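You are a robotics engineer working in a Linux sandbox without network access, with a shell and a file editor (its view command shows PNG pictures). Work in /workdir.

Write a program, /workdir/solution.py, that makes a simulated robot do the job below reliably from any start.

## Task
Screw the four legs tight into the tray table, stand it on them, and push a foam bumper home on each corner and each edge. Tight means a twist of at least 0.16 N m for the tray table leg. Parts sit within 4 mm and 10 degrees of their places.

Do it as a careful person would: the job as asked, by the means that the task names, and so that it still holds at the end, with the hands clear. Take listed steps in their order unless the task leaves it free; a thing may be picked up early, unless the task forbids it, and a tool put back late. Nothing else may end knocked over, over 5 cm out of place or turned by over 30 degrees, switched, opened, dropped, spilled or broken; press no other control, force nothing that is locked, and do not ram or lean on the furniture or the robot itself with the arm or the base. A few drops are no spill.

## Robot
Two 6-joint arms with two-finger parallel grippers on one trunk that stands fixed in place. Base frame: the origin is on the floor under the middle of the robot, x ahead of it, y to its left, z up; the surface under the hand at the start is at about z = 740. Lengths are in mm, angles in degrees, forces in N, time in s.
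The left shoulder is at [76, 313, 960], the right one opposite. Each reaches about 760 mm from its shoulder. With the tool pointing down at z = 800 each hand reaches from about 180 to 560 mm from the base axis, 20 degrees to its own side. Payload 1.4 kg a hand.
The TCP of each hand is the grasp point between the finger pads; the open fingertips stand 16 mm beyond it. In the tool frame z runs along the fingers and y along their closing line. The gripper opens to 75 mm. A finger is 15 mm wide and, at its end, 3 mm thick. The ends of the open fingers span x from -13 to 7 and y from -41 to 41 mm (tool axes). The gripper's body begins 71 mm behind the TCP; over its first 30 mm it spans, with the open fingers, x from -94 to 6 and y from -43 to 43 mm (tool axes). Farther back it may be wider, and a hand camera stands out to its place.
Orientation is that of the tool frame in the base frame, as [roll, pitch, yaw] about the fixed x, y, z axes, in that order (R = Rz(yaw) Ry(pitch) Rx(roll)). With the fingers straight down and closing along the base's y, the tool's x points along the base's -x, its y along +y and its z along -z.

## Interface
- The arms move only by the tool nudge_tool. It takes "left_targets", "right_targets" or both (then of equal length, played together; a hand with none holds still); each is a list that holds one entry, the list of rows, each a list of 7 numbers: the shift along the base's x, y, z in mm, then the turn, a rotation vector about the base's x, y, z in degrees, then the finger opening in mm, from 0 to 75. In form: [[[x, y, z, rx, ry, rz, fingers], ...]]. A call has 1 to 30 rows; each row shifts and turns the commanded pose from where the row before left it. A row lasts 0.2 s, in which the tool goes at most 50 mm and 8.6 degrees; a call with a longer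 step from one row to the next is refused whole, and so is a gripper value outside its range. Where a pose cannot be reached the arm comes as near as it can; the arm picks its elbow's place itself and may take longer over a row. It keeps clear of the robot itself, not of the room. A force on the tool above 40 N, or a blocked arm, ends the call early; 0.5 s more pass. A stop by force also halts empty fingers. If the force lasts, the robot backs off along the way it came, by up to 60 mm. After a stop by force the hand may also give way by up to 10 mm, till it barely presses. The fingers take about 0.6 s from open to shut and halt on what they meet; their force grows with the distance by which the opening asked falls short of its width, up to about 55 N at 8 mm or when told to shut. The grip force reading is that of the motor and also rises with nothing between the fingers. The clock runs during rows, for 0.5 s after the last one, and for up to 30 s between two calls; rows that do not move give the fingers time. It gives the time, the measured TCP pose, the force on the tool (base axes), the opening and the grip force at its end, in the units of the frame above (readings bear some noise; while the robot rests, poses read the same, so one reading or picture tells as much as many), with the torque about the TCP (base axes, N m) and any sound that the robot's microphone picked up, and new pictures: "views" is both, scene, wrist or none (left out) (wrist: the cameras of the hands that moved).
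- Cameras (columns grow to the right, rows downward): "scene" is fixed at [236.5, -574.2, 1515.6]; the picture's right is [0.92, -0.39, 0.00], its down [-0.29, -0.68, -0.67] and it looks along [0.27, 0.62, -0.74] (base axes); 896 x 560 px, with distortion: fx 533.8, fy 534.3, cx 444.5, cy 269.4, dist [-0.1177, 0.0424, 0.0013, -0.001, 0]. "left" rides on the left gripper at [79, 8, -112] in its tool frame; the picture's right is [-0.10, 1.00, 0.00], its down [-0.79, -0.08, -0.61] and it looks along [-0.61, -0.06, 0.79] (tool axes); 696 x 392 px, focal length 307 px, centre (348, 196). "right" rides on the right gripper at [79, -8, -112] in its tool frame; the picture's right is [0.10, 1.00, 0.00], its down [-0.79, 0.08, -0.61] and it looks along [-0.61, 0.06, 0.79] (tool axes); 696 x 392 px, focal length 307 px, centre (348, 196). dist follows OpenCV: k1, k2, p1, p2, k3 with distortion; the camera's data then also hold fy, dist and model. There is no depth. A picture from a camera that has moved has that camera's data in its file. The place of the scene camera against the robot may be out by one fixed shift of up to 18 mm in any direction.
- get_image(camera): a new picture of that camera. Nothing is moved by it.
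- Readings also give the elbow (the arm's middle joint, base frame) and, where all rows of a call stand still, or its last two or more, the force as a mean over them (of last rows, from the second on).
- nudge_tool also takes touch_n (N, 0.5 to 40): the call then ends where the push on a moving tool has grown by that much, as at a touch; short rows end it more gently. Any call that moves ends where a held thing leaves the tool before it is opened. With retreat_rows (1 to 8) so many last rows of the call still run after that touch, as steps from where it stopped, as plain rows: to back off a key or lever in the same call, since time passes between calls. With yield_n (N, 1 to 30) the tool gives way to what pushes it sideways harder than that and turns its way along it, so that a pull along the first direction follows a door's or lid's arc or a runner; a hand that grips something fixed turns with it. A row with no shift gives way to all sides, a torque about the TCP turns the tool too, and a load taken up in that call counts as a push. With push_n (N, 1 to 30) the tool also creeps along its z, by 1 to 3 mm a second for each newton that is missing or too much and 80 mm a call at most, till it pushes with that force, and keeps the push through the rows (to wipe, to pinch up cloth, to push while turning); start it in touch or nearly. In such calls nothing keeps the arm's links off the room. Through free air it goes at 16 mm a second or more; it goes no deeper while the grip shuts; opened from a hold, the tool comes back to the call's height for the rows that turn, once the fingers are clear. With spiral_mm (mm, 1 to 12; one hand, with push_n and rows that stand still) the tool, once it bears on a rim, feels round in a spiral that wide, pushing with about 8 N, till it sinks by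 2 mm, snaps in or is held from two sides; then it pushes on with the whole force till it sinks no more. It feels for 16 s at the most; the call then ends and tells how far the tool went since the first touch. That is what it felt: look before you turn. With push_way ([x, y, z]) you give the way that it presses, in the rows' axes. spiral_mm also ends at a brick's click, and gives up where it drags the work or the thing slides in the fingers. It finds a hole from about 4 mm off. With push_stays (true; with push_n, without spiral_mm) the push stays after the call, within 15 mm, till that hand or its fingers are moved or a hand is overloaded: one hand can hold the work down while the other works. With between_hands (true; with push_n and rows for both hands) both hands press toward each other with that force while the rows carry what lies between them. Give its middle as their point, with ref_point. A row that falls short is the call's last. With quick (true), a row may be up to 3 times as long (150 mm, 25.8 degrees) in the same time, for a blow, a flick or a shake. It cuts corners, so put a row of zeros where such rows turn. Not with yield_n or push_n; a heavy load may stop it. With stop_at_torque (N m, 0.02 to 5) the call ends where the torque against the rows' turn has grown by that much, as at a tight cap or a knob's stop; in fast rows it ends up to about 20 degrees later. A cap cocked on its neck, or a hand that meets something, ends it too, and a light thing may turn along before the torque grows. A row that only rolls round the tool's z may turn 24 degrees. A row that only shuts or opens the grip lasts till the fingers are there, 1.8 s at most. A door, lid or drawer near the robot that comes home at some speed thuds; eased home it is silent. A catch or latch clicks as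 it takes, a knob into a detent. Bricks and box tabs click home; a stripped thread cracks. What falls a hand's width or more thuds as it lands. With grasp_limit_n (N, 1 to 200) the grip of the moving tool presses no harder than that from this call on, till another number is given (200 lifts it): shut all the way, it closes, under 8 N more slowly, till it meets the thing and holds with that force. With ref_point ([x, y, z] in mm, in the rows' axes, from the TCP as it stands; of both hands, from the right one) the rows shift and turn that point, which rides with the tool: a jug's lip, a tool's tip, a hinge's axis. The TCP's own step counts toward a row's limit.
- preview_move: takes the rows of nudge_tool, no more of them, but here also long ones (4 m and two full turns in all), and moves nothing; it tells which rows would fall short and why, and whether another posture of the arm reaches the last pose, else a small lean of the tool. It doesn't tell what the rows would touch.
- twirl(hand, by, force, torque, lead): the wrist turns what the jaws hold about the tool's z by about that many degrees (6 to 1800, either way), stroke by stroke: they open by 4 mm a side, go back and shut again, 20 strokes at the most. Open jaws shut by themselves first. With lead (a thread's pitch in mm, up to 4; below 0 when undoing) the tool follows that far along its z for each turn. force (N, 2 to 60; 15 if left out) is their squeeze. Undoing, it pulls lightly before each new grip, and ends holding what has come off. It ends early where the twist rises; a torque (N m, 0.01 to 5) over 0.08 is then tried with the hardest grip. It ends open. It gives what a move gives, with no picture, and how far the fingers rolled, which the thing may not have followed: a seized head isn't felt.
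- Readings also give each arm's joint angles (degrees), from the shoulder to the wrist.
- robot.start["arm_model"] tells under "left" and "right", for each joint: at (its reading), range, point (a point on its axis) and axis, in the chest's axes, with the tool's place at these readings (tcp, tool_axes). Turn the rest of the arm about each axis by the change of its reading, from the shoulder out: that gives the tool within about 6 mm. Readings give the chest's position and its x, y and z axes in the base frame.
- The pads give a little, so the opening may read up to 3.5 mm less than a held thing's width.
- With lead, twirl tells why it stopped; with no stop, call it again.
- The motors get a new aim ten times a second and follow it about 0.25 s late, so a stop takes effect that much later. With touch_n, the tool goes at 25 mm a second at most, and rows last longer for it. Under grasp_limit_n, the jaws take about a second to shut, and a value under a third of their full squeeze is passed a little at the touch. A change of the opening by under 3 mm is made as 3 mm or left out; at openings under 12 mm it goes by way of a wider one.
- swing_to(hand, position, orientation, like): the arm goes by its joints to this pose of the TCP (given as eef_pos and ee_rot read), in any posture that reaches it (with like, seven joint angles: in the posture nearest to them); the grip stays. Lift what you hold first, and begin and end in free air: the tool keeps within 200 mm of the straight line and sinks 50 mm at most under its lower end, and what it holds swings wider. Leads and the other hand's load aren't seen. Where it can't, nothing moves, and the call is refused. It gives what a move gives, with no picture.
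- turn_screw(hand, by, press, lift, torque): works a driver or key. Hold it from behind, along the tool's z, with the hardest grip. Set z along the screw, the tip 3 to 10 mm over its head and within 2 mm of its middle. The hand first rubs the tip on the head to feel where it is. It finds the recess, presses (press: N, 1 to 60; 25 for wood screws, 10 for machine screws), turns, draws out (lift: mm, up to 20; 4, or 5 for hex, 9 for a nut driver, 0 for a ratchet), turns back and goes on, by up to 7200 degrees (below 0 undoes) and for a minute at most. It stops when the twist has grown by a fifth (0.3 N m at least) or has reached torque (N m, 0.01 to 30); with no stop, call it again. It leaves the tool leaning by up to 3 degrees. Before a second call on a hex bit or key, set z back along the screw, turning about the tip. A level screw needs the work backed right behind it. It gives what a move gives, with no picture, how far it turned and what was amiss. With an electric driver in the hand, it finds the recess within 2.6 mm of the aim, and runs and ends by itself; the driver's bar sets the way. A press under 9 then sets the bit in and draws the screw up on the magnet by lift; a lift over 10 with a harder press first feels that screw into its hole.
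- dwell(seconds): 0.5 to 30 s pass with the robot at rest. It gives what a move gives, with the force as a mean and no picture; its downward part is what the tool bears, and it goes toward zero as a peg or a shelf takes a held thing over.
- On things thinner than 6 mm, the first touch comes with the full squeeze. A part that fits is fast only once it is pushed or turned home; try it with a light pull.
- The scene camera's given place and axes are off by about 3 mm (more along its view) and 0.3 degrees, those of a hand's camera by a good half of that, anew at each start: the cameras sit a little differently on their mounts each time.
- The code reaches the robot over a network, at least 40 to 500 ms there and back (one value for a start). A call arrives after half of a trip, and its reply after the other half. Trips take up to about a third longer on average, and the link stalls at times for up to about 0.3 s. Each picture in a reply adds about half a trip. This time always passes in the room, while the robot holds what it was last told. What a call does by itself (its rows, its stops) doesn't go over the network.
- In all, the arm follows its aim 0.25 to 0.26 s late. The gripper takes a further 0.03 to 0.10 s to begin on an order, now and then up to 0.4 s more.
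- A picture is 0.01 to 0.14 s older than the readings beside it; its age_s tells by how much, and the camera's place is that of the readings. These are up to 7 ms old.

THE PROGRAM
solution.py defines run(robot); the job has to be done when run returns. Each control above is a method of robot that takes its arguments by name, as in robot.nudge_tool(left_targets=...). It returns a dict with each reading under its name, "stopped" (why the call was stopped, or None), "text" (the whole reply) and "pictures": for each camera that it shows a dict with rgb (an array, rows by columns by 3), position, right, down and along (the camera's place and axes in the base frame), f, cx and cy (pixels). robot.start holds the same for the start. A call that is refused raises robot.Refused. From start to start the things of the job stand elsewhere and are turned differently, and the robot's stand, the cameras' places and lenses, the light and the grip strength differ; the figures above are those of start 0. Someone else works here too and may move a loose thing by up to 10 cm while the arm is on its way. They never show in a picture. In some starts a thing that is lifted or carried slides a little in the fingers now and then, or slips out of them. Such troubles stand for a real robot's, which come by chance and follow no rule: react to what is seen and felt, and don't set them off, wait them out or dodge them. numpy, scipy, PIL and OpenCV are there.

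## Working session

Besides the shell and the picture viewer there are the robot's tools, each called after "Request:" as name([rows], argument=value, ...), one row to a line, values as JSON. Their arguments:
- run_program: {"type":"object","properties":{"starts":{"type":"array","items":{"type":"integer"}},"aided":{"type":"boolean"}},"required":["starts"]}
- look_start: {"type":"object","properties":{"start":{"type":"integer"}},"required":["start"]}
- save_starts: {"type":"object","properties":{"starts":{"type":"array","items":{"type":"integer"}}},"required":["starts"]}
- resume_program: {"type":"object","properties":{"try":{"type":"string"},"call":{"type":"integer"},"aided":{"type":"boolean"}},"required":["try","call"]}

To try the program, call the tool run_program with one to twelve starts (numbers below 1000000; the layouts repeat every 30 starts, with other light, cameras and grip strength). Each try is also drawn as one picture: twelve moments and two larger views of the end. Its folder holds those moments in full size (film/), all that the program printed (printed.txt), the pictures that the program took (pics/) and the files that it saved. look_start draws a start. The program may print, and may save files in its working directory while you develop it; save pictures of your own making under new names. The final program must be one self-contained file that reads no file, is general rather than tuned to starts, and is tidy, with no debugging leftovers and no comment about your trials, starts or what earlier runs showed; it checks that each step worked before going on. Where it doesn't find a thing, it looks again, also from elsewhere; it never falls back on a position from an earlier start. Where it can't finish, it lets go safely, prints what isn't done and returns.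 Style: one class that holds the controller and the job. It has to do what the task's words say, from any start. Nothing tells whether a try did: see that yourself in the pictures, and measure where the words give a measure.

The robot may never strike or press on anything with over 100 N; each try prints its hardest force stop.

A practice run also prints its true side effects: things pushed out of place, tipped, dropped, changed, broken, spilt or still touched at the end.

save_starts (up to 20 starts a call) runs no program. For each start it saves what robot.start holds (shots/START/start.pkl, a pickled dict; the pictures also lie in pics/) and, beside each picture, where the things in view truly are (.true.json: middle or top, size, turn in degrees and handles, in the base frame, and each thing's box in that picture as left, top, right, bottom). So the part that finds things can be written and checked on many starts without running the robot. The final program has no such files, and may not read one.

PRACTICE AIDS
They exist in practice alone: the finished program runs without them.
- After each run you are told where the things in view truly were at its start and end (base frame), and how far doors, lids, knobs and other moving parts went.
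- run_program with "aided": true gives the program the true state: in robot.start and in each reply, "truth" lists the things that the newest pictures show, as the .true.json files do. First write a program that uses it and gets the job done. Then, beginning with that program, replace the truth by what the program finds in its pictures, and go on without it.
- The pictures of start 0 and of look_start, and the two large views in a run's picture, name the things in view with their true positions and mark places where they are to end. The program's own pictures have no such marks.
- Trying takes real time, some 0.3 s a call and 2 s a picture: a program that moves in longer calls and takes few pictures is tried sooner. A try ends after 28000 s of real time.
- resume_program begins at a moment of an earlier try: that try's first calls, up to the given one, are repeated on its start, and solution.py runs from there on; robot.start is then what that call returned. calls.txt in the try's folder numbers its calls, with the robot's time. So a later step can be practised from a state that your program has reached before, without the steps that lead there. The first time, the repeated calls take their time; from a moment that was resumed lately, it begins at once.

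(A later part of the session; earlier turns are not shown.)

```bash
cd /workdir; ls; wc -l src/*.py; cat src/i_bumpers.py
```

```text
build.py
dev
k0.py
lg.sh
maps.py
pics
runs
shots
solution.py
src
start0
summ.py
   368 src/a_geometry.py
   258 src/b_pictures.py
   185 src/c_clearance.py
   460 src/d_estimate.py
   397 src/e_motion.py
   221 src/f_handling.py
   302 src/g_legs.py
   173 src/h_turn.py
   357 src/i_bumpers.py
    92 src/j_job.py
     4 src/z_run.py
  2817 total

    # ----------------------------------------------------------------------------------- bumpers

    def upright(self, name):
        """The half turn, if one is needed, that gives a bumper's frame an upward z axis."""
        return np.eye(4) if self.place(name)[2, 2] > 0 else FLIPPED[self.things[name].kind]

    def seat_frame(self, kind, index):
        return self.place("tray") @ SEATS[kind][index]

    def free_seats(self, kind):
        taken = [thing.seat for thing in self.things.values() if thing.kind == kind]
        return [index for index in range(len(SEATS[kind])) if index not in taken]

    def wrist_load(self, hand, poses, forces):
        """The readings at these poses, and the commands that exert these forces there."""
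        joints = self.joints_for(hand, poses)
        frames = chain(hand, joints)
        return joints, joints + torques(frames, frames[..., 6, :3, 3], forces) / STIFFNESS

    def seat_costs(self, hand, kind, index, ignore):
        """For each grasp on a bumper, how awkward it is to bring it onto the rim at this place."""
        entries = ENTRIES[kind]
        ways = self.seat_frame(kind, index) @ entries.poses[:, [0, 1, -2, -1]] @ entries.grasp[:, None]
        ways = np.concatenate([ways, ways[:, -1:] @ WITHDRAWING[1]], 1)
        return self.feasible(hand, ways, entries.cost, 34, ignore, 0.3, 200)

    def pick_costs(self, hand, name, costs=0):
        """Adds to the cost of each grasp that of picking the bumper up with it."""
        grasps = self.place(name) @ self.upright(name) @ ENTRIES[self.things[name].kind].grasp
        return self.feasible(hand, grasps[:, None] @ WITHDRAWING, costs, FOAM_OPENING, [name], 1.5, 200)

    def plan_hold(self, hand, name, way, push, watched):
        """Where the other hand best presses on the table against a push at the end of a way, or None."""
        other, table, count = OTHER[hand], self.place("tray"), 4000
        spots = carry(table, self.random.uniform((-120, -75, -6), (120, 75, -6), (count, 3)))
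        yaw, lean, side, roll = self.random.uniform((-10, -25, -35, -110), (10, 50, 35, 110), (count, 4)).T
        poses = (shift(*spots.T) @ pointing_down(heading(spots - BASE[other]) + yaw, lean, side)
                 @ spin(2, roll) @ shift(-2, 0, -16))
        if self.arms[other].held:
            poses[0], spots[0] = self.place(other), carry(self.place(other), np.array([[2, 0, 16]]))[0]
        force, borne = -HOLD_DOWN * Z - COUNTER * push * [1, 1, 0], TABLE_WEIGHT + HOLD_DOWN - push[2]
        spots, pushed = spots - table[:3, 3], way[-1, :3, 3] - table[:3, 3]
        centre = (HOLD_DOWN * spots - push[2] * pushed + (1 - COUNTER) * push * (TABLE_HEIGHT - BOARD_TOP)) / borne
        room = (STUDS[0, :2] - np.abs(centre @ table[:3, :2])).min(1)
        turning = (np.cross(pushed - centre, push) + np.cross(spots - centre, force))[:, 2]
        joints, commands = self.wrist_load(other, poses, force)
        costs = ((turning / borne / 25) ** 2 + 20 / np.maximum(room, 1)
                 + (length((commands - joints)[:, 3:]) / 14) ** 2)
        costs -= 3 * self.in_sight(other, poses @ self.arms[other].lens, watched, 0).mean(1)
        costs[(room < 5) | (slack(commands) < 0) | (poses[:, 2, 2] > -0.7) | (gap_to_self(other, commands) < 0)] = np.inf
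        costs[0] -= 2.5 * bool(self.arms[other].held)
        costs = self.feasible(other, poses[:, None] @ WITHDRAWING, costs, 0, ["tray", name], enough=300)
        best = np.argsort(costs)[:min(300, np.isfinite(costs).sum())]
        if not len(best):
            return None
        own, pushing = self.wrist_load(hand, way, push)
        gaps = between(self.spheres_at(other, joints[best], 0)[:, SPARSE],
                       self.spheres_at(hand, own, 34)[:, SPARSE].reshape(-1, 4))
        for bearing, share, first in ((0.4, 0, 0), (0.4, 0.35, 0), (0.8, 0.7, -1), (1.1, 1.2, -1)):
            gaps = np.minimum(gaps, between(
                arm_spheres(chain(other, (joints + bearing * (commands - joints))[best]), 0)[:, SPARSE],
                arm_spheres(chain(hand, (own + share * (pushing - own))[first:]), 34)[:, SPARSE].reshape(-1, 4)))
        costs = np.where(gaps > ARM_GAP, costs[best] + 100 / np.maximum(gaps, 1), np.inf)
        return inverse(table) @ poses[best[np.argmin(costs)]] if np.isfinite(costs.min()) else None

    def plan_fitting(self, names, index):
        """The bumper, hand, entry and hold on the table with which this place is best filled, or None.

        An entry that leaves no room for the push or the hold makes those that are like it less attractive.
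        """
        kind, options = self.things[names[0]].kind, []
        entries = ENTRIES[kind]
        for hand in HANDS:
            at_seat = self.seat_costs(hand, kind, index, names)
            options += [(name, hand, self.pick_costs(hand, name, at_seat)) for name in names if at_seat.min() < np.inf]
        for _ in range(14 * bool(options)):
            name, hand, costs = min(options, key=lambda option: option[2].min())
            i = np.argmin(costs)
            if not np.isfinite(costs[i]):
                break
            entry = SimpleNamespace(**{key: values[i] for key, values in vars(entries).items()})
            way = self.seat_frame(kind, index) @ entry.poses[[0, 1, -1]] @ entry.grasp
            push = self.plan_push(name, index, entry.poses[-1], hands=[hand], earlier=way)
            if push:
                return SimpleNamespace(name=name, index=index, hand=hand, entry=entry, hold=push.hold, cost=costs[i])
            unlikeness = length(difference(entries.poses[:, -1] @ entries.grasp, entry.poses[-1] @ entry.grasp))
            for costs in (option[2] for option in options if option[1] == hand):
                costs += np.where(unlikeness < 1, np.inf, 2 * np.exp(-(unlikeness / 30) ** 2))
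        return None

    def plan_push(self, name, index, lying, endwise=False, hands=HANDS, earlier=np.zeros((0, 4, 4))):
        """The hand, its pose on a bumper that lies like this from its place, and the hold; or None."""
        kind, options = self.things[name].kind, []
        seat, line = self.seat_frame(kind, index), push_line(kind, lying, endwise)
        touches, overhangs, costs = TOUCHES[kind]
        touches, slants = line.face @ touches, np.tan(np.maximum(overhangs - 12, 0) * RAD)
        pushes = line.share * PUSHES[1] * ((seat @ line.goal)[:3, :3] @ line.inward - np.outer(slants, Z))
        ways = seat @ np.array([lying @ shift(*up * Z - 8 * line.inward) for up in (35, 0)] + [line.goal]) @ touches[:, None]
        for hand in hands:
            joints, commands = self.wrist_load(hand, ways[:, -1], pushes)
            totals = costs + (length(commands - joints) / 25) ** 2 + np.maximum(-slack(commands), 0) / 2
            totals[(slack(commands) < -8) | (gap_to_self(hand, commands) < 0)] = np.inf
            totals = self.feasible(hand, ways, totals, PUSH_OPENING[kind], [name]) + 2 * bool(self.arms[hand].held)
            options += [(totals[i], hand, i) for i in np.argsort(totals)[:4] if np.isfinite(totals[i])]
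        samples = SHAPES[kind].samples[::20, 0]
        on_rim = samples[np.argsort(-carry(lying, samples) @ INWARD[kind] - 0.3 * length(samples))[:12]]
        for cost, hand, i in sorted(options):
            hold = self.plan_hold(hand, name, np.concatenate([earlier, ways[i]]), pushes[i], carry(seat @ lying, on_rim))
            if hold is not None:
                return SimpleNamespace(hand=hand, touch=touches[i], slant=slants[i], hold=hold, cost=cost, line=line)
        return None

    def places_on_top(self, name):
        """Poses in which a bumper could lie upright on the standing table."""
        table, kind = self.place("tray") @ spin(0, 180), SHAPES[self.things[name].kind]
        x, y, yaw = self.random.uniform((-130, -80, 0), (130, 80, 360), (3000, 3)).T
        poses = shift(x, y, TRAY_HALF[2] + FOAM_HALF) @ spin(2, yaw)
        spheres = placed_spheres(poses, kind.spheres)
        poses = table @ poses[(np.abs(spheres[..., :2]) < TRAY_HALF[:2] - FOAM_LIP - 22).all((1, 2))][:300]
        others = [other for other in BUMPERS if other != name and self.things[other].seat is None]
        return poses if not len(poses) else poses[self.gap_from(others, placed_spheres(poses, kind.spheres)) > 25]

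    def plan_passing(self, name, index):
        """How to lay a bumper on the table top so that it can be taken to this place from there, or None."""
        kind, poses, upright = self.things[name].kind, self.places_on_top(name), self.upright(name)
        grasps, wishes = ENTRIES[kind].grasp, np.full(len(poses), np.inf)
        for hand in HANDS if len(poses) else ():
            at_seat = self.seat_costs(hand, kind, index, [name])
            best = np.argsort(at_seat)[:min(12, np.isfinite(at_seat).sum())]
            if len(best):
                picks = (poses[:, None] @ grasps[best]).reshape(-1, 1, 4, 4) @ WITHDRAWING
                totals = self.rate(hand, picks)[1].reshape(len(poses), -1) + at_seat[best]
                wishes = np.minimum(wishes, np.sort(totals)[:, :3].mean(1))
        fine = np.isfinite(wishes)
        return self.plan_move(name, HANDS, upright @ grasps, ENTRIES[kind].cost, FOAM_OPENING,
                              poses[fine] @ upright, 2 * wishes[fine])

    def hold_table(self, hand, pose):
        """Presses the shut fingers on the table top."""
        arm = self.arms[hand]
        if arm.held and length(difference(self.place("tray") @ pose, self.place(hand))) > 4:
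            self.release(hand, 0)
        poses = self.place("tray") @ pose @ shift(0, 0, np.array([-40, -25, -12, -4, 0, 0]))
        if not arm.held:
            arm.opening = 0.0
            self.travel(hand, self.joints_for(hand, poses[0]), 0, ARM_GAP + 10)
            self.exert({hand: (poses[1:], np.outer([0, 0, 0, 0, -STEADYING], Z))}, 0.5, may_stop=True,
                       least=np.array([1, 1, 1, 1, 2]))
            arm.held = "tray"
            self.loosen("tray", (1, 1, 0, 0, 0, 0.4))
        elif not arm.load.any():
            self.exert({hand: (self.place(hand)[None], -STEADYING * Z)}, 0.5, may_stop=True)
        if abs(tip_height(self.place(hand), 0) - self.place("tray")[2, 3] - TRAY_HALF[2]) > 9:
            raise RuntimeError(f"the {hand} hand didn't come down on the table")

    def lying(self, name, index):
        """A bumper's upright pose in the frame of one of its places."""
        return inverse(self.seat_frame(self.things[name].kind, index)) @ self.place(name) @ self.upright(name)

    def watch_bumper(self, hand, index):
        """Looks at the bumper in the hand from both hands; tells how it lies from its place."""
        name = self.arms[hand].held
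        self.loosen(name, (1, 0.5, 1, 1, 1.5, 1), self.place(hand))
        self.loosen("tray", (1.5, 1.5, 0, 0, 0, 0.6))
        for view in self.pictures(hand, OTHER[hand]):
            self.absorb(view)
        if self.arms[hand].width < 3:
            raise RuntimeError(f"the {name} slipped out of the fingers")
        L("   off", difference(self.lying(name, index), np.eye(4)), self.true_lying(name, index), self.arms[hand].width)
        return self.lying(name, index)

    def fit_bumper(self, plan):
        """Picks a bumper up and brings it to its place, while the other hand steadies the table."""
        hand, upright = plan.hand, self.upright(plan.name)
        self.pick_up(hand, plan.name, upright @ plan.entry.grasp, FOAM_OPENING, FOAM_WIDTH, 12)
        start = self.seat_frame(self.things[plan.name].kind, plan.index) @ plan.entry.poses[0] @ upright
        self.travel(hand, self.joints_for(hand, self.holding(hand, start)))
        self.hold_table(OTHER[hand], plan.hold)
        self.watch_bumper(hand, plan.index)
        self.work_onto_rim(plan)

    def work_onto_rim(self, plan):
        """Works the slot of the bumper in the hand onto the rim, far enough for it to stay there."""
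        name, index, hand, entry = plan.name, plan.index, plan.hand, plan.entry
        kind, upright, inward = self.things[name].kind, self.upright(name), unit(entry.forces[3] * [1, 1, 0])
        correction = np.zeros(3)

        def way():
            return self.holding(hand, self.seat_frame(kind, index) @ shift(*correction) @ entry.poses @ upright)

        def hover():
            """Close to the rim, foam that the fingers have squashed springs back and can be gripped hard."""
            toward = self.seat_frame(kind, index)[:3, :3] @ INWARD[kind] - 0.4 * Z
            for share in (1, 1.4, 1.8):
                dip = share * (self.arms[hand].width < 26) * (3 if name in CORNERS else 11)
                self.glide(hand, shift(*np.outer(toward, [0, dip, dip, 0])) @ way()[1], 0.35, least=2.5)
                if self.arms[hand].width > 26:
                    self.grip(hand, 0, grasp_limit_n=45)
                    return self.watch_bumper(hand, index)
                self.watch_bumper(hand, index)

        def enter(first, effort):
            """Goes through the entry from this step on; tells how far out and how high the lip then is."""
            seat, tools = self.seat_frame(kind, index), way()[first:]
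            forces = effort * entry.forces[first:] @ seat[:3, :3].T
            levers = carry(seat @ entry.poses[first:], entry.lip[None])[:, 0] - tools[:, :3, 3]
            self.exert({hand: (tools, forces, np.cross(levers, forces) / 1000)}, 0.25, 2, least=4)
            self.show("entered", hand)
            wanted, found = carry(np.array([entry.poses[-1], self.watch_bumper(hand, index)]), entry.lip[None])[:, 0]
            L("   miss", found - wanted)
            return (wanted - found) @ inward, found[2] - wanted[2]

        for depth in (5, 7, 9, 9):
            hover()
            self.mark("entry")
            short, high = enter(1, 1)
            if 5 < short < 14 and abs(high) < 9:
                short, high = enter(5, 1.6)
            if short < (depth if name in EDGES else 10) and abs(high) < 9:
                self.lay_on_rim(name, index, self.lying(name, index))
                self.relax(hand)
                return self.release(hand, 36)
            correction += 3.5 * inward + 1.5 * Z if high < -1 else -2 * Z - inward * (high > 6)
            self.glide(hand, shift(*-22 * self.seat_frame(kind, index)[:3, :3] @ inward) @ self.place(hand))
        self.things[name].is_clear = name in CORNERS
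        raise RuntimeError(f"the {name} didn't go onto the rim")

    def lay_on_rim(self, name, index, lying):
        """Takes a bumper to lie level on the rim, shifted and turned like this from its place."""
        self.seat(name, index, SEATS[self.things[name].kind][index] @ shift(*lying[:2, 3], 0)
                  @ spin(2, heading(lying[:3, 0])) @ self.upright(name), (3, 3, 0.3, 0.7, 0.7, 3 if name in CORNERS else 1.5))

    def watch_rim(self, hand, name, guesses):
        """Looks at a bumper on the rim, trying several guesses of how it lies; tells whether one held."""
        index, view, before, results = self.things[name].seat, self.pictures(hand)[0], self.snapshot(), []

        def attempt(lying):
            self.restore(before)
            self.lay_on_rim(name, index, lying)
            support = self.absorb(view)
            merit = sum(found.pixels * (2 * found.share - 1) for part, found in support.items()
                        if part in self.table_parts())
            results.append((self.is_seen(name, support), merit, self.snapshot()))
            return name in support and support[name].share > 0.88 and support[name].worst > 0.7

        def best():
            is_seen, _, state = max(results, key=lambda result: result[:2])
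            self.restore(state)
            return is_seen

        any(attempt(lying) for lying in guesses)
        if best() and name in EDGES:
            for lying in shift(np.array([-8, 8]), 0, 0) @ self.lying(name, index):
                attempt(lying)
        best()
        L("   rim", [(int(r[0]), round(r[1])) for r in results], difference(self.lying(name, index), np.eye(4)), self.true_lying(name, index))
        return best()

    def push_home(self, name):
        """Pushes on a bumper that is on the rim, while the other hand bears against it, till it snaps home.

        The push first goes the way that the bumper has still to slide, then straight onto the rim.
        """
        thing, upright, endwise = self.things[name], self.upright(name), self.pushes[name] % 2 == 1
        kind, index = thing.kind, thing.seat
        plan = self.plan_push(name, index, self.lying(name, index), endwise)
        if plan is None:
            raise RuntimeError(f"the {name} can't be pushed from anywhere")
        hand, other, line = plan.hand, OTHER[plan.hand], plan.line

        def behind(back, up=0):
            return self.place(name) @ upright @ shift(*up * Z - back * line.inward) @ plan.touch

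        if self.arms[hand].held:
            self.release(hand, 0)
        self.hold_table(other, plan.hold)
        self.arms[hand].opening = PUSH_OPENING[kind]
        self.travel(hand, self.joints_for(hand, behind(8, 35)), hold=2)
        if not self.watch_rim(hand, name, [self.lying(name, index) @ spin(2, turn) for turn in (0, -6, 6)]):
            self.find_on_rim(hand, name)
            self.travel(hand, self.joints_for(hand, behind(8, 35)))
        self.glide(hand, behind(8))
        self.settle(hand, behind(8), (4, 4, 2.5, 3, 3, 3), 1)
        seat, lying, snaps = self.seat_frame(kind, index), self.lying(name, index), self.snaps
        sliding = push_line(kind, lying, endwise).sliding if name in CORNERS else line.sliding
        ways = np.array([sliding] * 4 + [line.goal[:3, :3] @ line.inward] * 4) @ seat[:3, :3].T - plan.slant * Z
        shares = line.share * np.array([0, 0.15, 0.8, 0.8, 1, 1, 0, 0])[:, None]
        pushes = PUSHES[min(self.firmness[name], len(PUSHES) - 1)] * shares * ways
        bearing = -COUNTER * pushes * [1, 1, 0] - (STEADYING + shares * (HOLD_DOWN - STEADYING)) * Z
        self.pushes[name] += 1
        self.exert({hand: (np.array([behind(2), behind(0)] + [seat @ line.goal @ plan.touch] * 6), pushes),
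                    other: (np.array([self.place(other)] * 8), bearing)},
                   0.7, at_once=True, may_stop=True, least=np.array([1, 2, 7, 2, 3, 2, 5, 1]))
        self.show(f"pushed {pushes[[2, 4]].ravel()}", hand)
        felt = (inverse(seat) @ self.place(hand) @ inverse(plan.touch))[:3, 3]
        self.loosen("tray", (3, 3, 0, 0, 0, 1.2))
        self.glide(hand, shift(*25 * Z - 10 * ways[-1] * [1, 1, 0]) @ self.place(hand), 0.7, 2)
        if self.snaps > snaps:
            self.seat(name, index, SEATS[kind][index] @ shift(*INWARD[kind]) @ upright, np.full(6, 0.25))
            self.done.add(name)
            self.look(hand)
            self.firmness.update({like: min(self.firmness[name], 2) for like in BUMPERS
                                  if self.things[like].kind == kind})
        else:
            guesses = sorted([*bumper_stops(kind), lying, line.goal],
                             key=lambda stop: length((stop[:3, 3] - felt) * (INWARD[kind] > 0)))
            if not self.watch_rim(hand, name, guesses):
                self.find_on_rim(hand, name)
            self.firmness[name] += self.is_home(name)
            if self.firmness[name] > len(PUSHES):
                self.done.add(name)
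        if name in self.done:
            self.release(other, 0)

    def find_on_rim(self, hand, name):
        """Takes a better look at a bumper that should be on the rim of a table that may have slid."""
        kind, index = self.things[name].kind, self.things[name].seat
        lying = self.lying(name, index)
        for away in (200, 280):
            self.loosen("tray", (5, 5, 0, 0, 0, 2))
            self.look_at(carry(self.place(name), SHAPES[kind].probes[:14]), [name, "tray"], [hand], away=away,
                         facing=Z, unlike=self.camera(hand)[:3, 3])
            if not self.is_known("tray"):
                raise RuntimeError("the table has slid away")
            if self.watch_rim(hand, name, [lying, *bumper_stops(kind)]):
                return
        self.put(name, self.place(name), np.ones(6))
        self.things[name].lost = True
        raise RuntimeError(f"the {name} has come off the rim")

    def is_home(self, name):
        """Whether both ends of each of a bumper's slots lie down on the rim."""
        kind, lying = self.things[name].kind, self.lying(name, self.things[name].seat)
        ends = block((-1, 1), [0], [0]) * SHAPES[kind].solids[0].half[0]
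        return ((carry(lying, ends) - ends)[:, INWARD[kind] > 0]).min() > -2.2

    def next_bumper_step(self):
        """Fits the next bumper, corners first and far places first, or lays it where it can be taken from."""
        for name in BUMPERS:
            if self.things[name].seat is not None and name not in self.done:
                return self.push_home(name)
        for kind in SEATS:
            names = [name for name in BUMPERS if self.things[name].kind == kind]
            loose = [name for name in names if self.things[name].seat is None and self.is_known(name)]
            places = sorted(self.free_seats(kind), key=lambda index: -self.seat_frame(kind, index)[0, 3]) if loose else []
            for index in places:
                plan = self.plan_fitting(loose, index)
                if plan:
                    return self.fit_bumper(plan)
            for index in places:
                for name in loose:
                    plan = self.plan_passing(name, index)
                    if plan:
                        self.pick_up(plan.hand, name, plan.grasp, FOAM_OPENING, FOAM_WIDTH, 10)
                        return self.set_down(plan.hand, plan.target, FOAM_OPENING)
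        raise RuntimeError("no bumper can be brought to its place")
```

```bash
cd /workdir; cat src/j_job.py src/f_handling.py
```

```text
    # ------------------------------------------------------------------------------------ the job

    def next_step(self):
        """Does the next thing that the state of the table calls for."""
        self.things["tray"].lost |= bool(np.abs(self.tilt() - [0, ON_EDGE, 180]).min() > 6)
        for name in PARTS:
            if self.things[name].lost and (name == "tray" or self.searches[name] < 3):
                self.searches[name] += 1
                self.find(name)
                self.searches[name] = 0
                return None
        for name in EDGES:
            if self.is_known(name) and not self.things[name].is_clear:
                return self.check_slot(name)
        if not self.done.issuperset(LEGS):
            return self.next_leg_step()
        if self.tilt() < 50:
            plan = self.plan_tipping()
            return self.tip_onto_edge(plan) if plan else self.shift_tray()
        if self.tilt() < 150:
            plan = self.plan_standing()
            if plan is None:
                raise RuntimeError("the table can't be taken onto its feet")
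            return self.tip_onto_feet(plan)
        return self.next_bumper_step()

    def let_go(self):
        """After a mishap, puts back what the hands carry and draws them away."""
        if self.things["tray"].parent:
            try:
                self.carry_table(shift(0, 0, [-self.lowest("tray")[1]]), [0])
            finally:
                self.attach("tray", None)
                self.loosen("tray", (10, 10, 5, 8, 8, 5))
        for hand in sorted(HANDS, key=lambda hand: bool(self.riders(hand))):
            arm, carried = self.arms[hand], self.riders(hand)
            self.take_over(hand)
            if carried and arm.width > 3:
                self.glide(hand, shift(0, 0, 15) @ self.place(hand), may_stop=True)
                self.put_back(hand)
            elif carried:
                self.lose(carried[0])
                arm.held = None
            elif arm.held or self.way_clearance(hand, arm.joints) < 15:
                if arm.held and arm.width > 3:
                    self.grip(hand, min(arm.width + 20, 75))
                arm.held = None
                self.back_off(hand)

    def put_back(self, hand):
        """Puts what the hand carries where it was taken from, or failing that lets it go."""
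        name = self.arms[hand].held
        try:
            self.set_down(hand, self.things[name].origin, FOAM_OPENING)
        except RuntimeError:
            self.lose(name)
            self.release(hand, LEG_OPENING)

    def left_to_do(self):
        missing = [f"the {name} isn't screwed tight" for name in LEGS if name not in self.done]
        missing += ["the table doesn't stand on its legs"] * int("tray" not in self.things or self.tilt() < 170)
        return missing + [f"the {name} isn't pushed home" for name in BUMPERS if name not in self.done]

    def attempt(self, action):
        """Runs an action and tells whether it went without a mishap."""
        try:
            action()
            return True
        except (RuntimeError, self.robot.Refused) as mishap:
            print(f"{action.__name__}: {mishap}")
            return False

    def run(self):
        """Works step by step till all is done, or till too many steps have brought nothing."""
        patience = PATIENCE if self.attempt(self.survey) else 0
        while patience > 0 and self.left_to_do():
            before = len(self.left_to_do())
            patience -= 1
            if not self.attempt(self.next_step):
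                patience -= 2
                self.attempt(self.let_go) or self.attempt(self.let_go)
            if len(self.left_to_do()) < min(before, self.least_left):
                patience, self.least_left = PATIENCE, len(self.left_to_do())
        if "tray" in self.things:
            self.attempt(self.let_go)
            self.attempt(self.withdraw)
        print("Not done: " + "; ".join(self.left_to_do()) if self.left_to_do() else "The table is assembled.")

    def withdraw(self):
        for hand in HANDS:
            self.park(hand)

    def in_sight(self, hand, cameras, points, opening):
        """Which points the hand's camera has in its picture, beside the fingers, from each of these poses."""
        mask = gripper_mask(hand, opening, self.arms[hand].size)
        mask[:12] = mask[:, :20] = mask[:, -20:] = True
        return sample(mask.astype(np.uint8), project(self.arms[hand], cameras, points), smooth=False, border=1) == 0

    def viewpoint(self, hand, points, ignore, away=170, facing=None, unlike=None):
        """Joint angles from which the hand's camera sees these points well, and their cost."""
        arm, middle, count = self.arms[hand], points.mean(0), 5000
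        spots = middle + self.random.uniform((-260, -260, 30), (200, 260, 280), (count, 3))
        yaw, lean, side, roll = self.random.uniform((-25, -5, -30, -110), (25, 60, 30, 110), (count, 4)).T
        poses = shift(*spots.T) @ pointing_down(heading(spots - BASE[hand]) + yaw, lean, side) @ spin(2, roll)
        joints, costs = self.rate(hand, poses[:, None])
        joints, costs, cameras = (part[np.isfinite(costs)] for part in (joints[:, 0], costs, poses @ arm.lens))
        shown = self.in_sight(hand, cameras, points, arm.opening)
        eyes = cameras[:, :3, 3]
        costs = costs / 4 + np.abs(length(eyes - middle) - away) / 60 + np.abs(joints - arm.joints).max(1) / 60
        if facing is not None:
            costs += 8 * np.maximum(0.72 - unit(eyes - middle) @ facing, 0)
        if unlike is not None:
            costs += 8 * np.maximum(unit(eyes - middle) @ unit(unlike - middle) - 0.75, 0)
        best = np.argsort(costs - 12 * shown.mean(1))[:80]
        if not len(best):
            return None, np.inf
        spheres = self.spheres_of([name for name in self.things if name not in ignore])
        sight = points - eyes[best, None]
        offsets = spheres[:, :3] - eyes[best, None]
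        along = np.clip(unit(sight) @ np.swapaxes(offsets, 1, 2), 0, length(sight)[..., None] - 8)
        misses = length(offsets[:, None] - along[..., None] * unit(sight)[:, :, None]) - spheres[:, 3] + 3
        costs = costs[best] + 12 * (1 - (shown[best] & (misses.min(2) > 0)).mean(1))
        costs[self.arm_clearance(hand, joints[best], arm.opening, other=False) < 28] = np.inf
        return joints[best[np.argmin(costs)]], costs.min()

    def look_at(self, points, ignore, hands=HANDS, **wishes):
        """Looks at some points with whichever free hand sees them best."""
        options = {hand: self.viewpoint(hand, points, ignore, **wishes)
                   for hand in hands if not self.arms[hand].held}
        hand = min(options, key=lambda hand: options[hand][1])
        if not np.isfinite(options[hand][1]):
            raise RuntimeError("no place to look from")
        self.travel(hand, options[hand][0], hold=2)
        return self.look(hand)

    def inspect(self, name, **wishes):
        """Looks at a thing; tells whether it is where it was believed to be."""
        points = carry(self.place(name), SHAPES[self.things[name].kind].probes[:14])
        return self.is_seen(name, self.look_at(points, [name] + self.riders(name), **wishes))

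    def is_seen(self, name, support):
        return name in support and support[name].share > 0.62 and support[name].worst > 0.45

    def find(self, name):
        """Looks for a thing that isn't where it was: near its last place, then all over the desk."""
        last, views, board = self.place(name)[:3, 3], self.views[-1:], self.place("board")[:3, 3]
        last[2] = np.clip(last[2], BOARD_TOP, TABLE_HEIGHT)
        if name != "tray":
            self.lose(name)
        self.things[name].lost = True
        for hand in self.holders():
            self.release(hand, self.arms[hand].opening)
        spots = [board + [x, y, 0] for x in (-80, 150) for y in (330, 0, -330)]
        if self.is_standing():
            spots[1] = self.place("tray")[:3, 3]
        for spot in [last, last] + sorted(spots, key=lambda spot: length(spot - last)):
            eye = self.camera(views[-1].hand)[:3, 3] if views else None
            self.look_at(spot + block((-110, 0, 110), (-110, 0, 110), [15]), [name] + self.riders(name),
                         away=300, facing=Z, unlike=eye)
            views.append(self.views[-1])
            if name != "tray" and not self.is_known("tray"):
                raise RuntimeError("the tray is not where it was")
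            if len(views) > 1 and self.search(name, views) and self.inspect(name):
                return
        if name != "tray":
            self.lose(name)
        self.things[name].lost = True
        raise RuntimeError(f"the {name} was not found")

    def check_slot(self, name):
        """Looks at an edge bumper from both sides, to tell its slot from its back."""
        across = unit(np.cross(self.place(name)[:3, 0], Z))
        self.things[name].is_clear = True
        for side in (1, -1):
            self.inspect(name, facing=unit(side * across + 0.4 * Z))
        if self.is_known(name):
            self.things[name].lost = True
            pose = slot_turned_right([self.unexplained(view) for view in self.views[-2:]], self.place(name),
                                     SHAPES[self.things[name].kind].solids[0].half[0])
            L("   slot", name, pose[:3, 1], self.place(name)[:3, 1])
            self.put(name, pose, (2, 2, 0.5, 1, 1, 1))
            self.absorb(self.views[-1])

    def confirm(self, name, **wishes):
        """Makes sure of where a thing is."""
        if self.things[name].lost or not self.inspect(name, **wishes) and not self.inspect(name):
            self.find(name)

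    # ---------------------------------------------------------------------------------- handling

    def resting_places(self, name, rests, room):
        """Poses in which a thing could be put down on the board or the tray, with room round it."""
        kind, board = SHAPES[self.things[name].kind], self.place("board")
        spots = carry(board, self.random.uniform((-150, -395, 50), (150, 395, 50), (12000 // (len(rests) + 5), 3)))
        spots[:, 2] = self.ground(spots)
        poses = (shift(*spots.T)[:, None] @ rests).reshape(-1, 4, 4)
        spheres = placed_spheres(poses, kind.spheres[::2])
        rim = (spheres[:, :, None, :3] + 22 * block((-1, 1), (-1, 1), [0])).reshape(len(poses), -1, 3)
        is_level = np.abs(self.ground(rim * [1, 1, 0] + 999 * Z) - spots[:, 2:].repeat(len(rests), 0)) < 1
        studs = np.c_[carry(self.place("tray"), STUDS), np.full(4, 8)]
        gaps = np.minimum(self.clearance(spheres, [name, "tray"], floor=False), between(spheres, studs))
        return poses[is_level.all(1) & (gaps > room) & (poses[:, 0, 3] > 230)]

    def off_the_ground(self, name, grasps, opening):
        """How far each grasp has to be drawn back for the hand to stay off the ground."""
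        poses = self.place(name) @ grasps
        spheres = placed_spheres(poses, hand_spheres(opening))
        ground = np.maximum(self.ground(spheres[..., :3]), self.floor(spheres))
        lowest = (spheres[..., 2] - spheres[..., 3] - ground).min(-1)
        return np.maximum(2.6 - lowest, 0) / np.maximum(-poses[:, 2, 2], 0.05)

    def plan_move(self, name, hands, grasps, costs, opening, targets, target_costs):
        """The best hand, grasp and target for moving a thing, or None."""
        best, least = None, np.inf
        for hand in hands if len(targets) else ():
            variety = self.random.uniform(0, 8, len(grasps))
            picks = self.feasible(hand, (self.place(name) @ grasps)[:, None] @ WITHDRAWING, costs + variety,
                                  opening, [name], margin=1.5, enough=250) - variety
            fine = np.flatnonzero(np.isfinite(picks))
            if not len(fine):
                continue
            grasp, target = self.random.choice(fine, 30000), self.random.integers(len(targets), size=30000)
            poses = targets[target] @ grasps[grasp]
            poses = np.concatenate([poses[:, None] @ WITHDRAWING, shift(0, 0, 30) @ poses[:, None]], 1)
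            totals = self.feasible(hand, poses, picks[grasp] + target_costs[target], opening, [name], 1.5)
            i = np.argmin(totals)
            if totals[i] < least:
                least = totals[i]
                best = SimpleNamespace(hand=hand, grasp=grasps[grasp[i]], target=targets[target[i]], cost=least)
        return best

    def reach(self, hand, name, grasp, opening, back=WITHDRAWING[1]):
        """Brings the open fingers round a thing; the grasp is given in the thing's frame."""
        self.arms[hand].opening = opening
        before = self.place(name) @ grasp
        self.travel(hand, self.joints_for(hand, before @ back), hold=2)
        support = self.look(hand)
        if name in support and support[name].share < 0.45 and self.things[name].seat is None:
            self.things[name].lost = True
        if not self.is_known(name) or not self.is_known("tray"):
            raise RuntimeError(f"the {name} or the tray is not where it was")
        pose = self.place(name) @ grasp
        miss = difference(pose, before)
        if length(miss[:3]) > 9 or length(miss[3:]) > 10:
            raise RuntimeError(f"the {name} has moved")
        self.glide(hand, straight(pose @ back, pose, 4), 0.5)

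    def clasp(self, hand, name, width, squeeze=200):
        """Shuts the fingers on a thing that is this wide."""
        give = 18 if name in BUMPERS else 5
        if not -give < self.grip(hand, 0, grasp_limit_n=squeeze) - width < 3:
            self.release(hand, width + 20)
            self.loosen(name, (6, 6, 1, 2, 2, 6))
            raise RuntimeError(f"the {hand} hand missed the {name}")
        self.arms[hand].held = name

    def pick_up(self, hand, name, grasp, opening, width, squeeze=200):
        """Grips a thing and lifts it."""
        self.reach(hand, name, grasp, opening)
        self.clasp(hand, name, width, squeeze)
        self.things[name].origin = self.place(name)
        self.attach(name, hand)
        self.loosen(name, (0.7, 3, 0.7, 4, 1, 4), self.place(hand))
        self.constrain(name, hand, self.place(hand), difference(np.eye(4), self.things[name].pose @ grasp),
                       [np.inf, 0.3, np.inf, 0.3, np.inf, 0.3])
        self.glide(hand, shift(0, 0, 35) @ self.place(hand), 0.5)

    def holding(self, hand, pose):
        """The pose of the tool that gives the thing in it this pose."""
        return pose @ inverse(self.things[self.arms[hand].held].pose)

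    def check_hold(self, hand):
        """Looks at what the hand holds, which may have slid in the fingers."""
        name = self.arms[hand].held
        self.loosen(name, (0.5, 0.1, 0.5, 0.1, 0.7, 0.1), self.place(hand))
        self.look(hand)
        if self.arms[hand].width < 3:
            raise RuntimeError(f"the {name} slipped out of the fingers")
        if not self.is_known("tray"):
            raise RuntimeError("the tray is not where it was")

    def set_down(self, hand, target, opening):
        """Puts down what the hand holds."""
        name = self.arms[hand].held
        self.travel(hand, self.joints_for(hand, self.holding(hand, shift(0, 0, 25) @ target)), hold=2)
        if name in LEGS:
            self.check_hold(hand)
        self.glide(hand, self.holding(hand, shift(0, 0, np.array([12, 5, 0, -2.5])) @ target), 0.3)
        self.attach(name, None)
        self.loosen(name, (1.5, 1.5, 2, 3, 3, 3))
        self.release(hand, opening)
        if abs(target[2, 2]) > 0.99:
            self.stands_upright(name)
        else:
            self.touches_ground(name)

    def back_off(self, hand):
        """Draws the hand away along whichever way leaves it the most room."""
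        pose = self.place(hand)
        ways = unit(np.vstack([-pose[:3, 2], block((0, -1, 1), (0, -1, 1), [1]), -X]))
        poses = np.swapaxes(shift(*np.multiply.outer(ways, [10, 25, 45]).transpose(1, 2, 0)), 0, 1) @ pose
        joints = self.joints_for(hand, poses)
        gaps = self.way_clearance(hand, joints.reshape(-1, 6)).reshape(len(ways), -1)
        merits = np.minimum(gaps, 15).sum(1) + 2 * np.minimum(slack(joints), 0).sum(1) - 3 * ways @ pose[:3, 2]
        self.glide(hand, poses[np.argmax(merits)], 0.4, 0)

    def release(self, hand, opening, goal=None, hold=0):
        """Opens the fingers and draws them back; a stop as the thing leaves them doesn't end that."""
        self.arms[hand].held = None
        goal = self.place(hand) @ WITHDRAWING[1] if goal is None else goal
        if self.glide(hand, goal, 0.7, hold, fingers=(opening, None), may_stop=True):
            self.glide(hand, goal, 0.7, hold)
```

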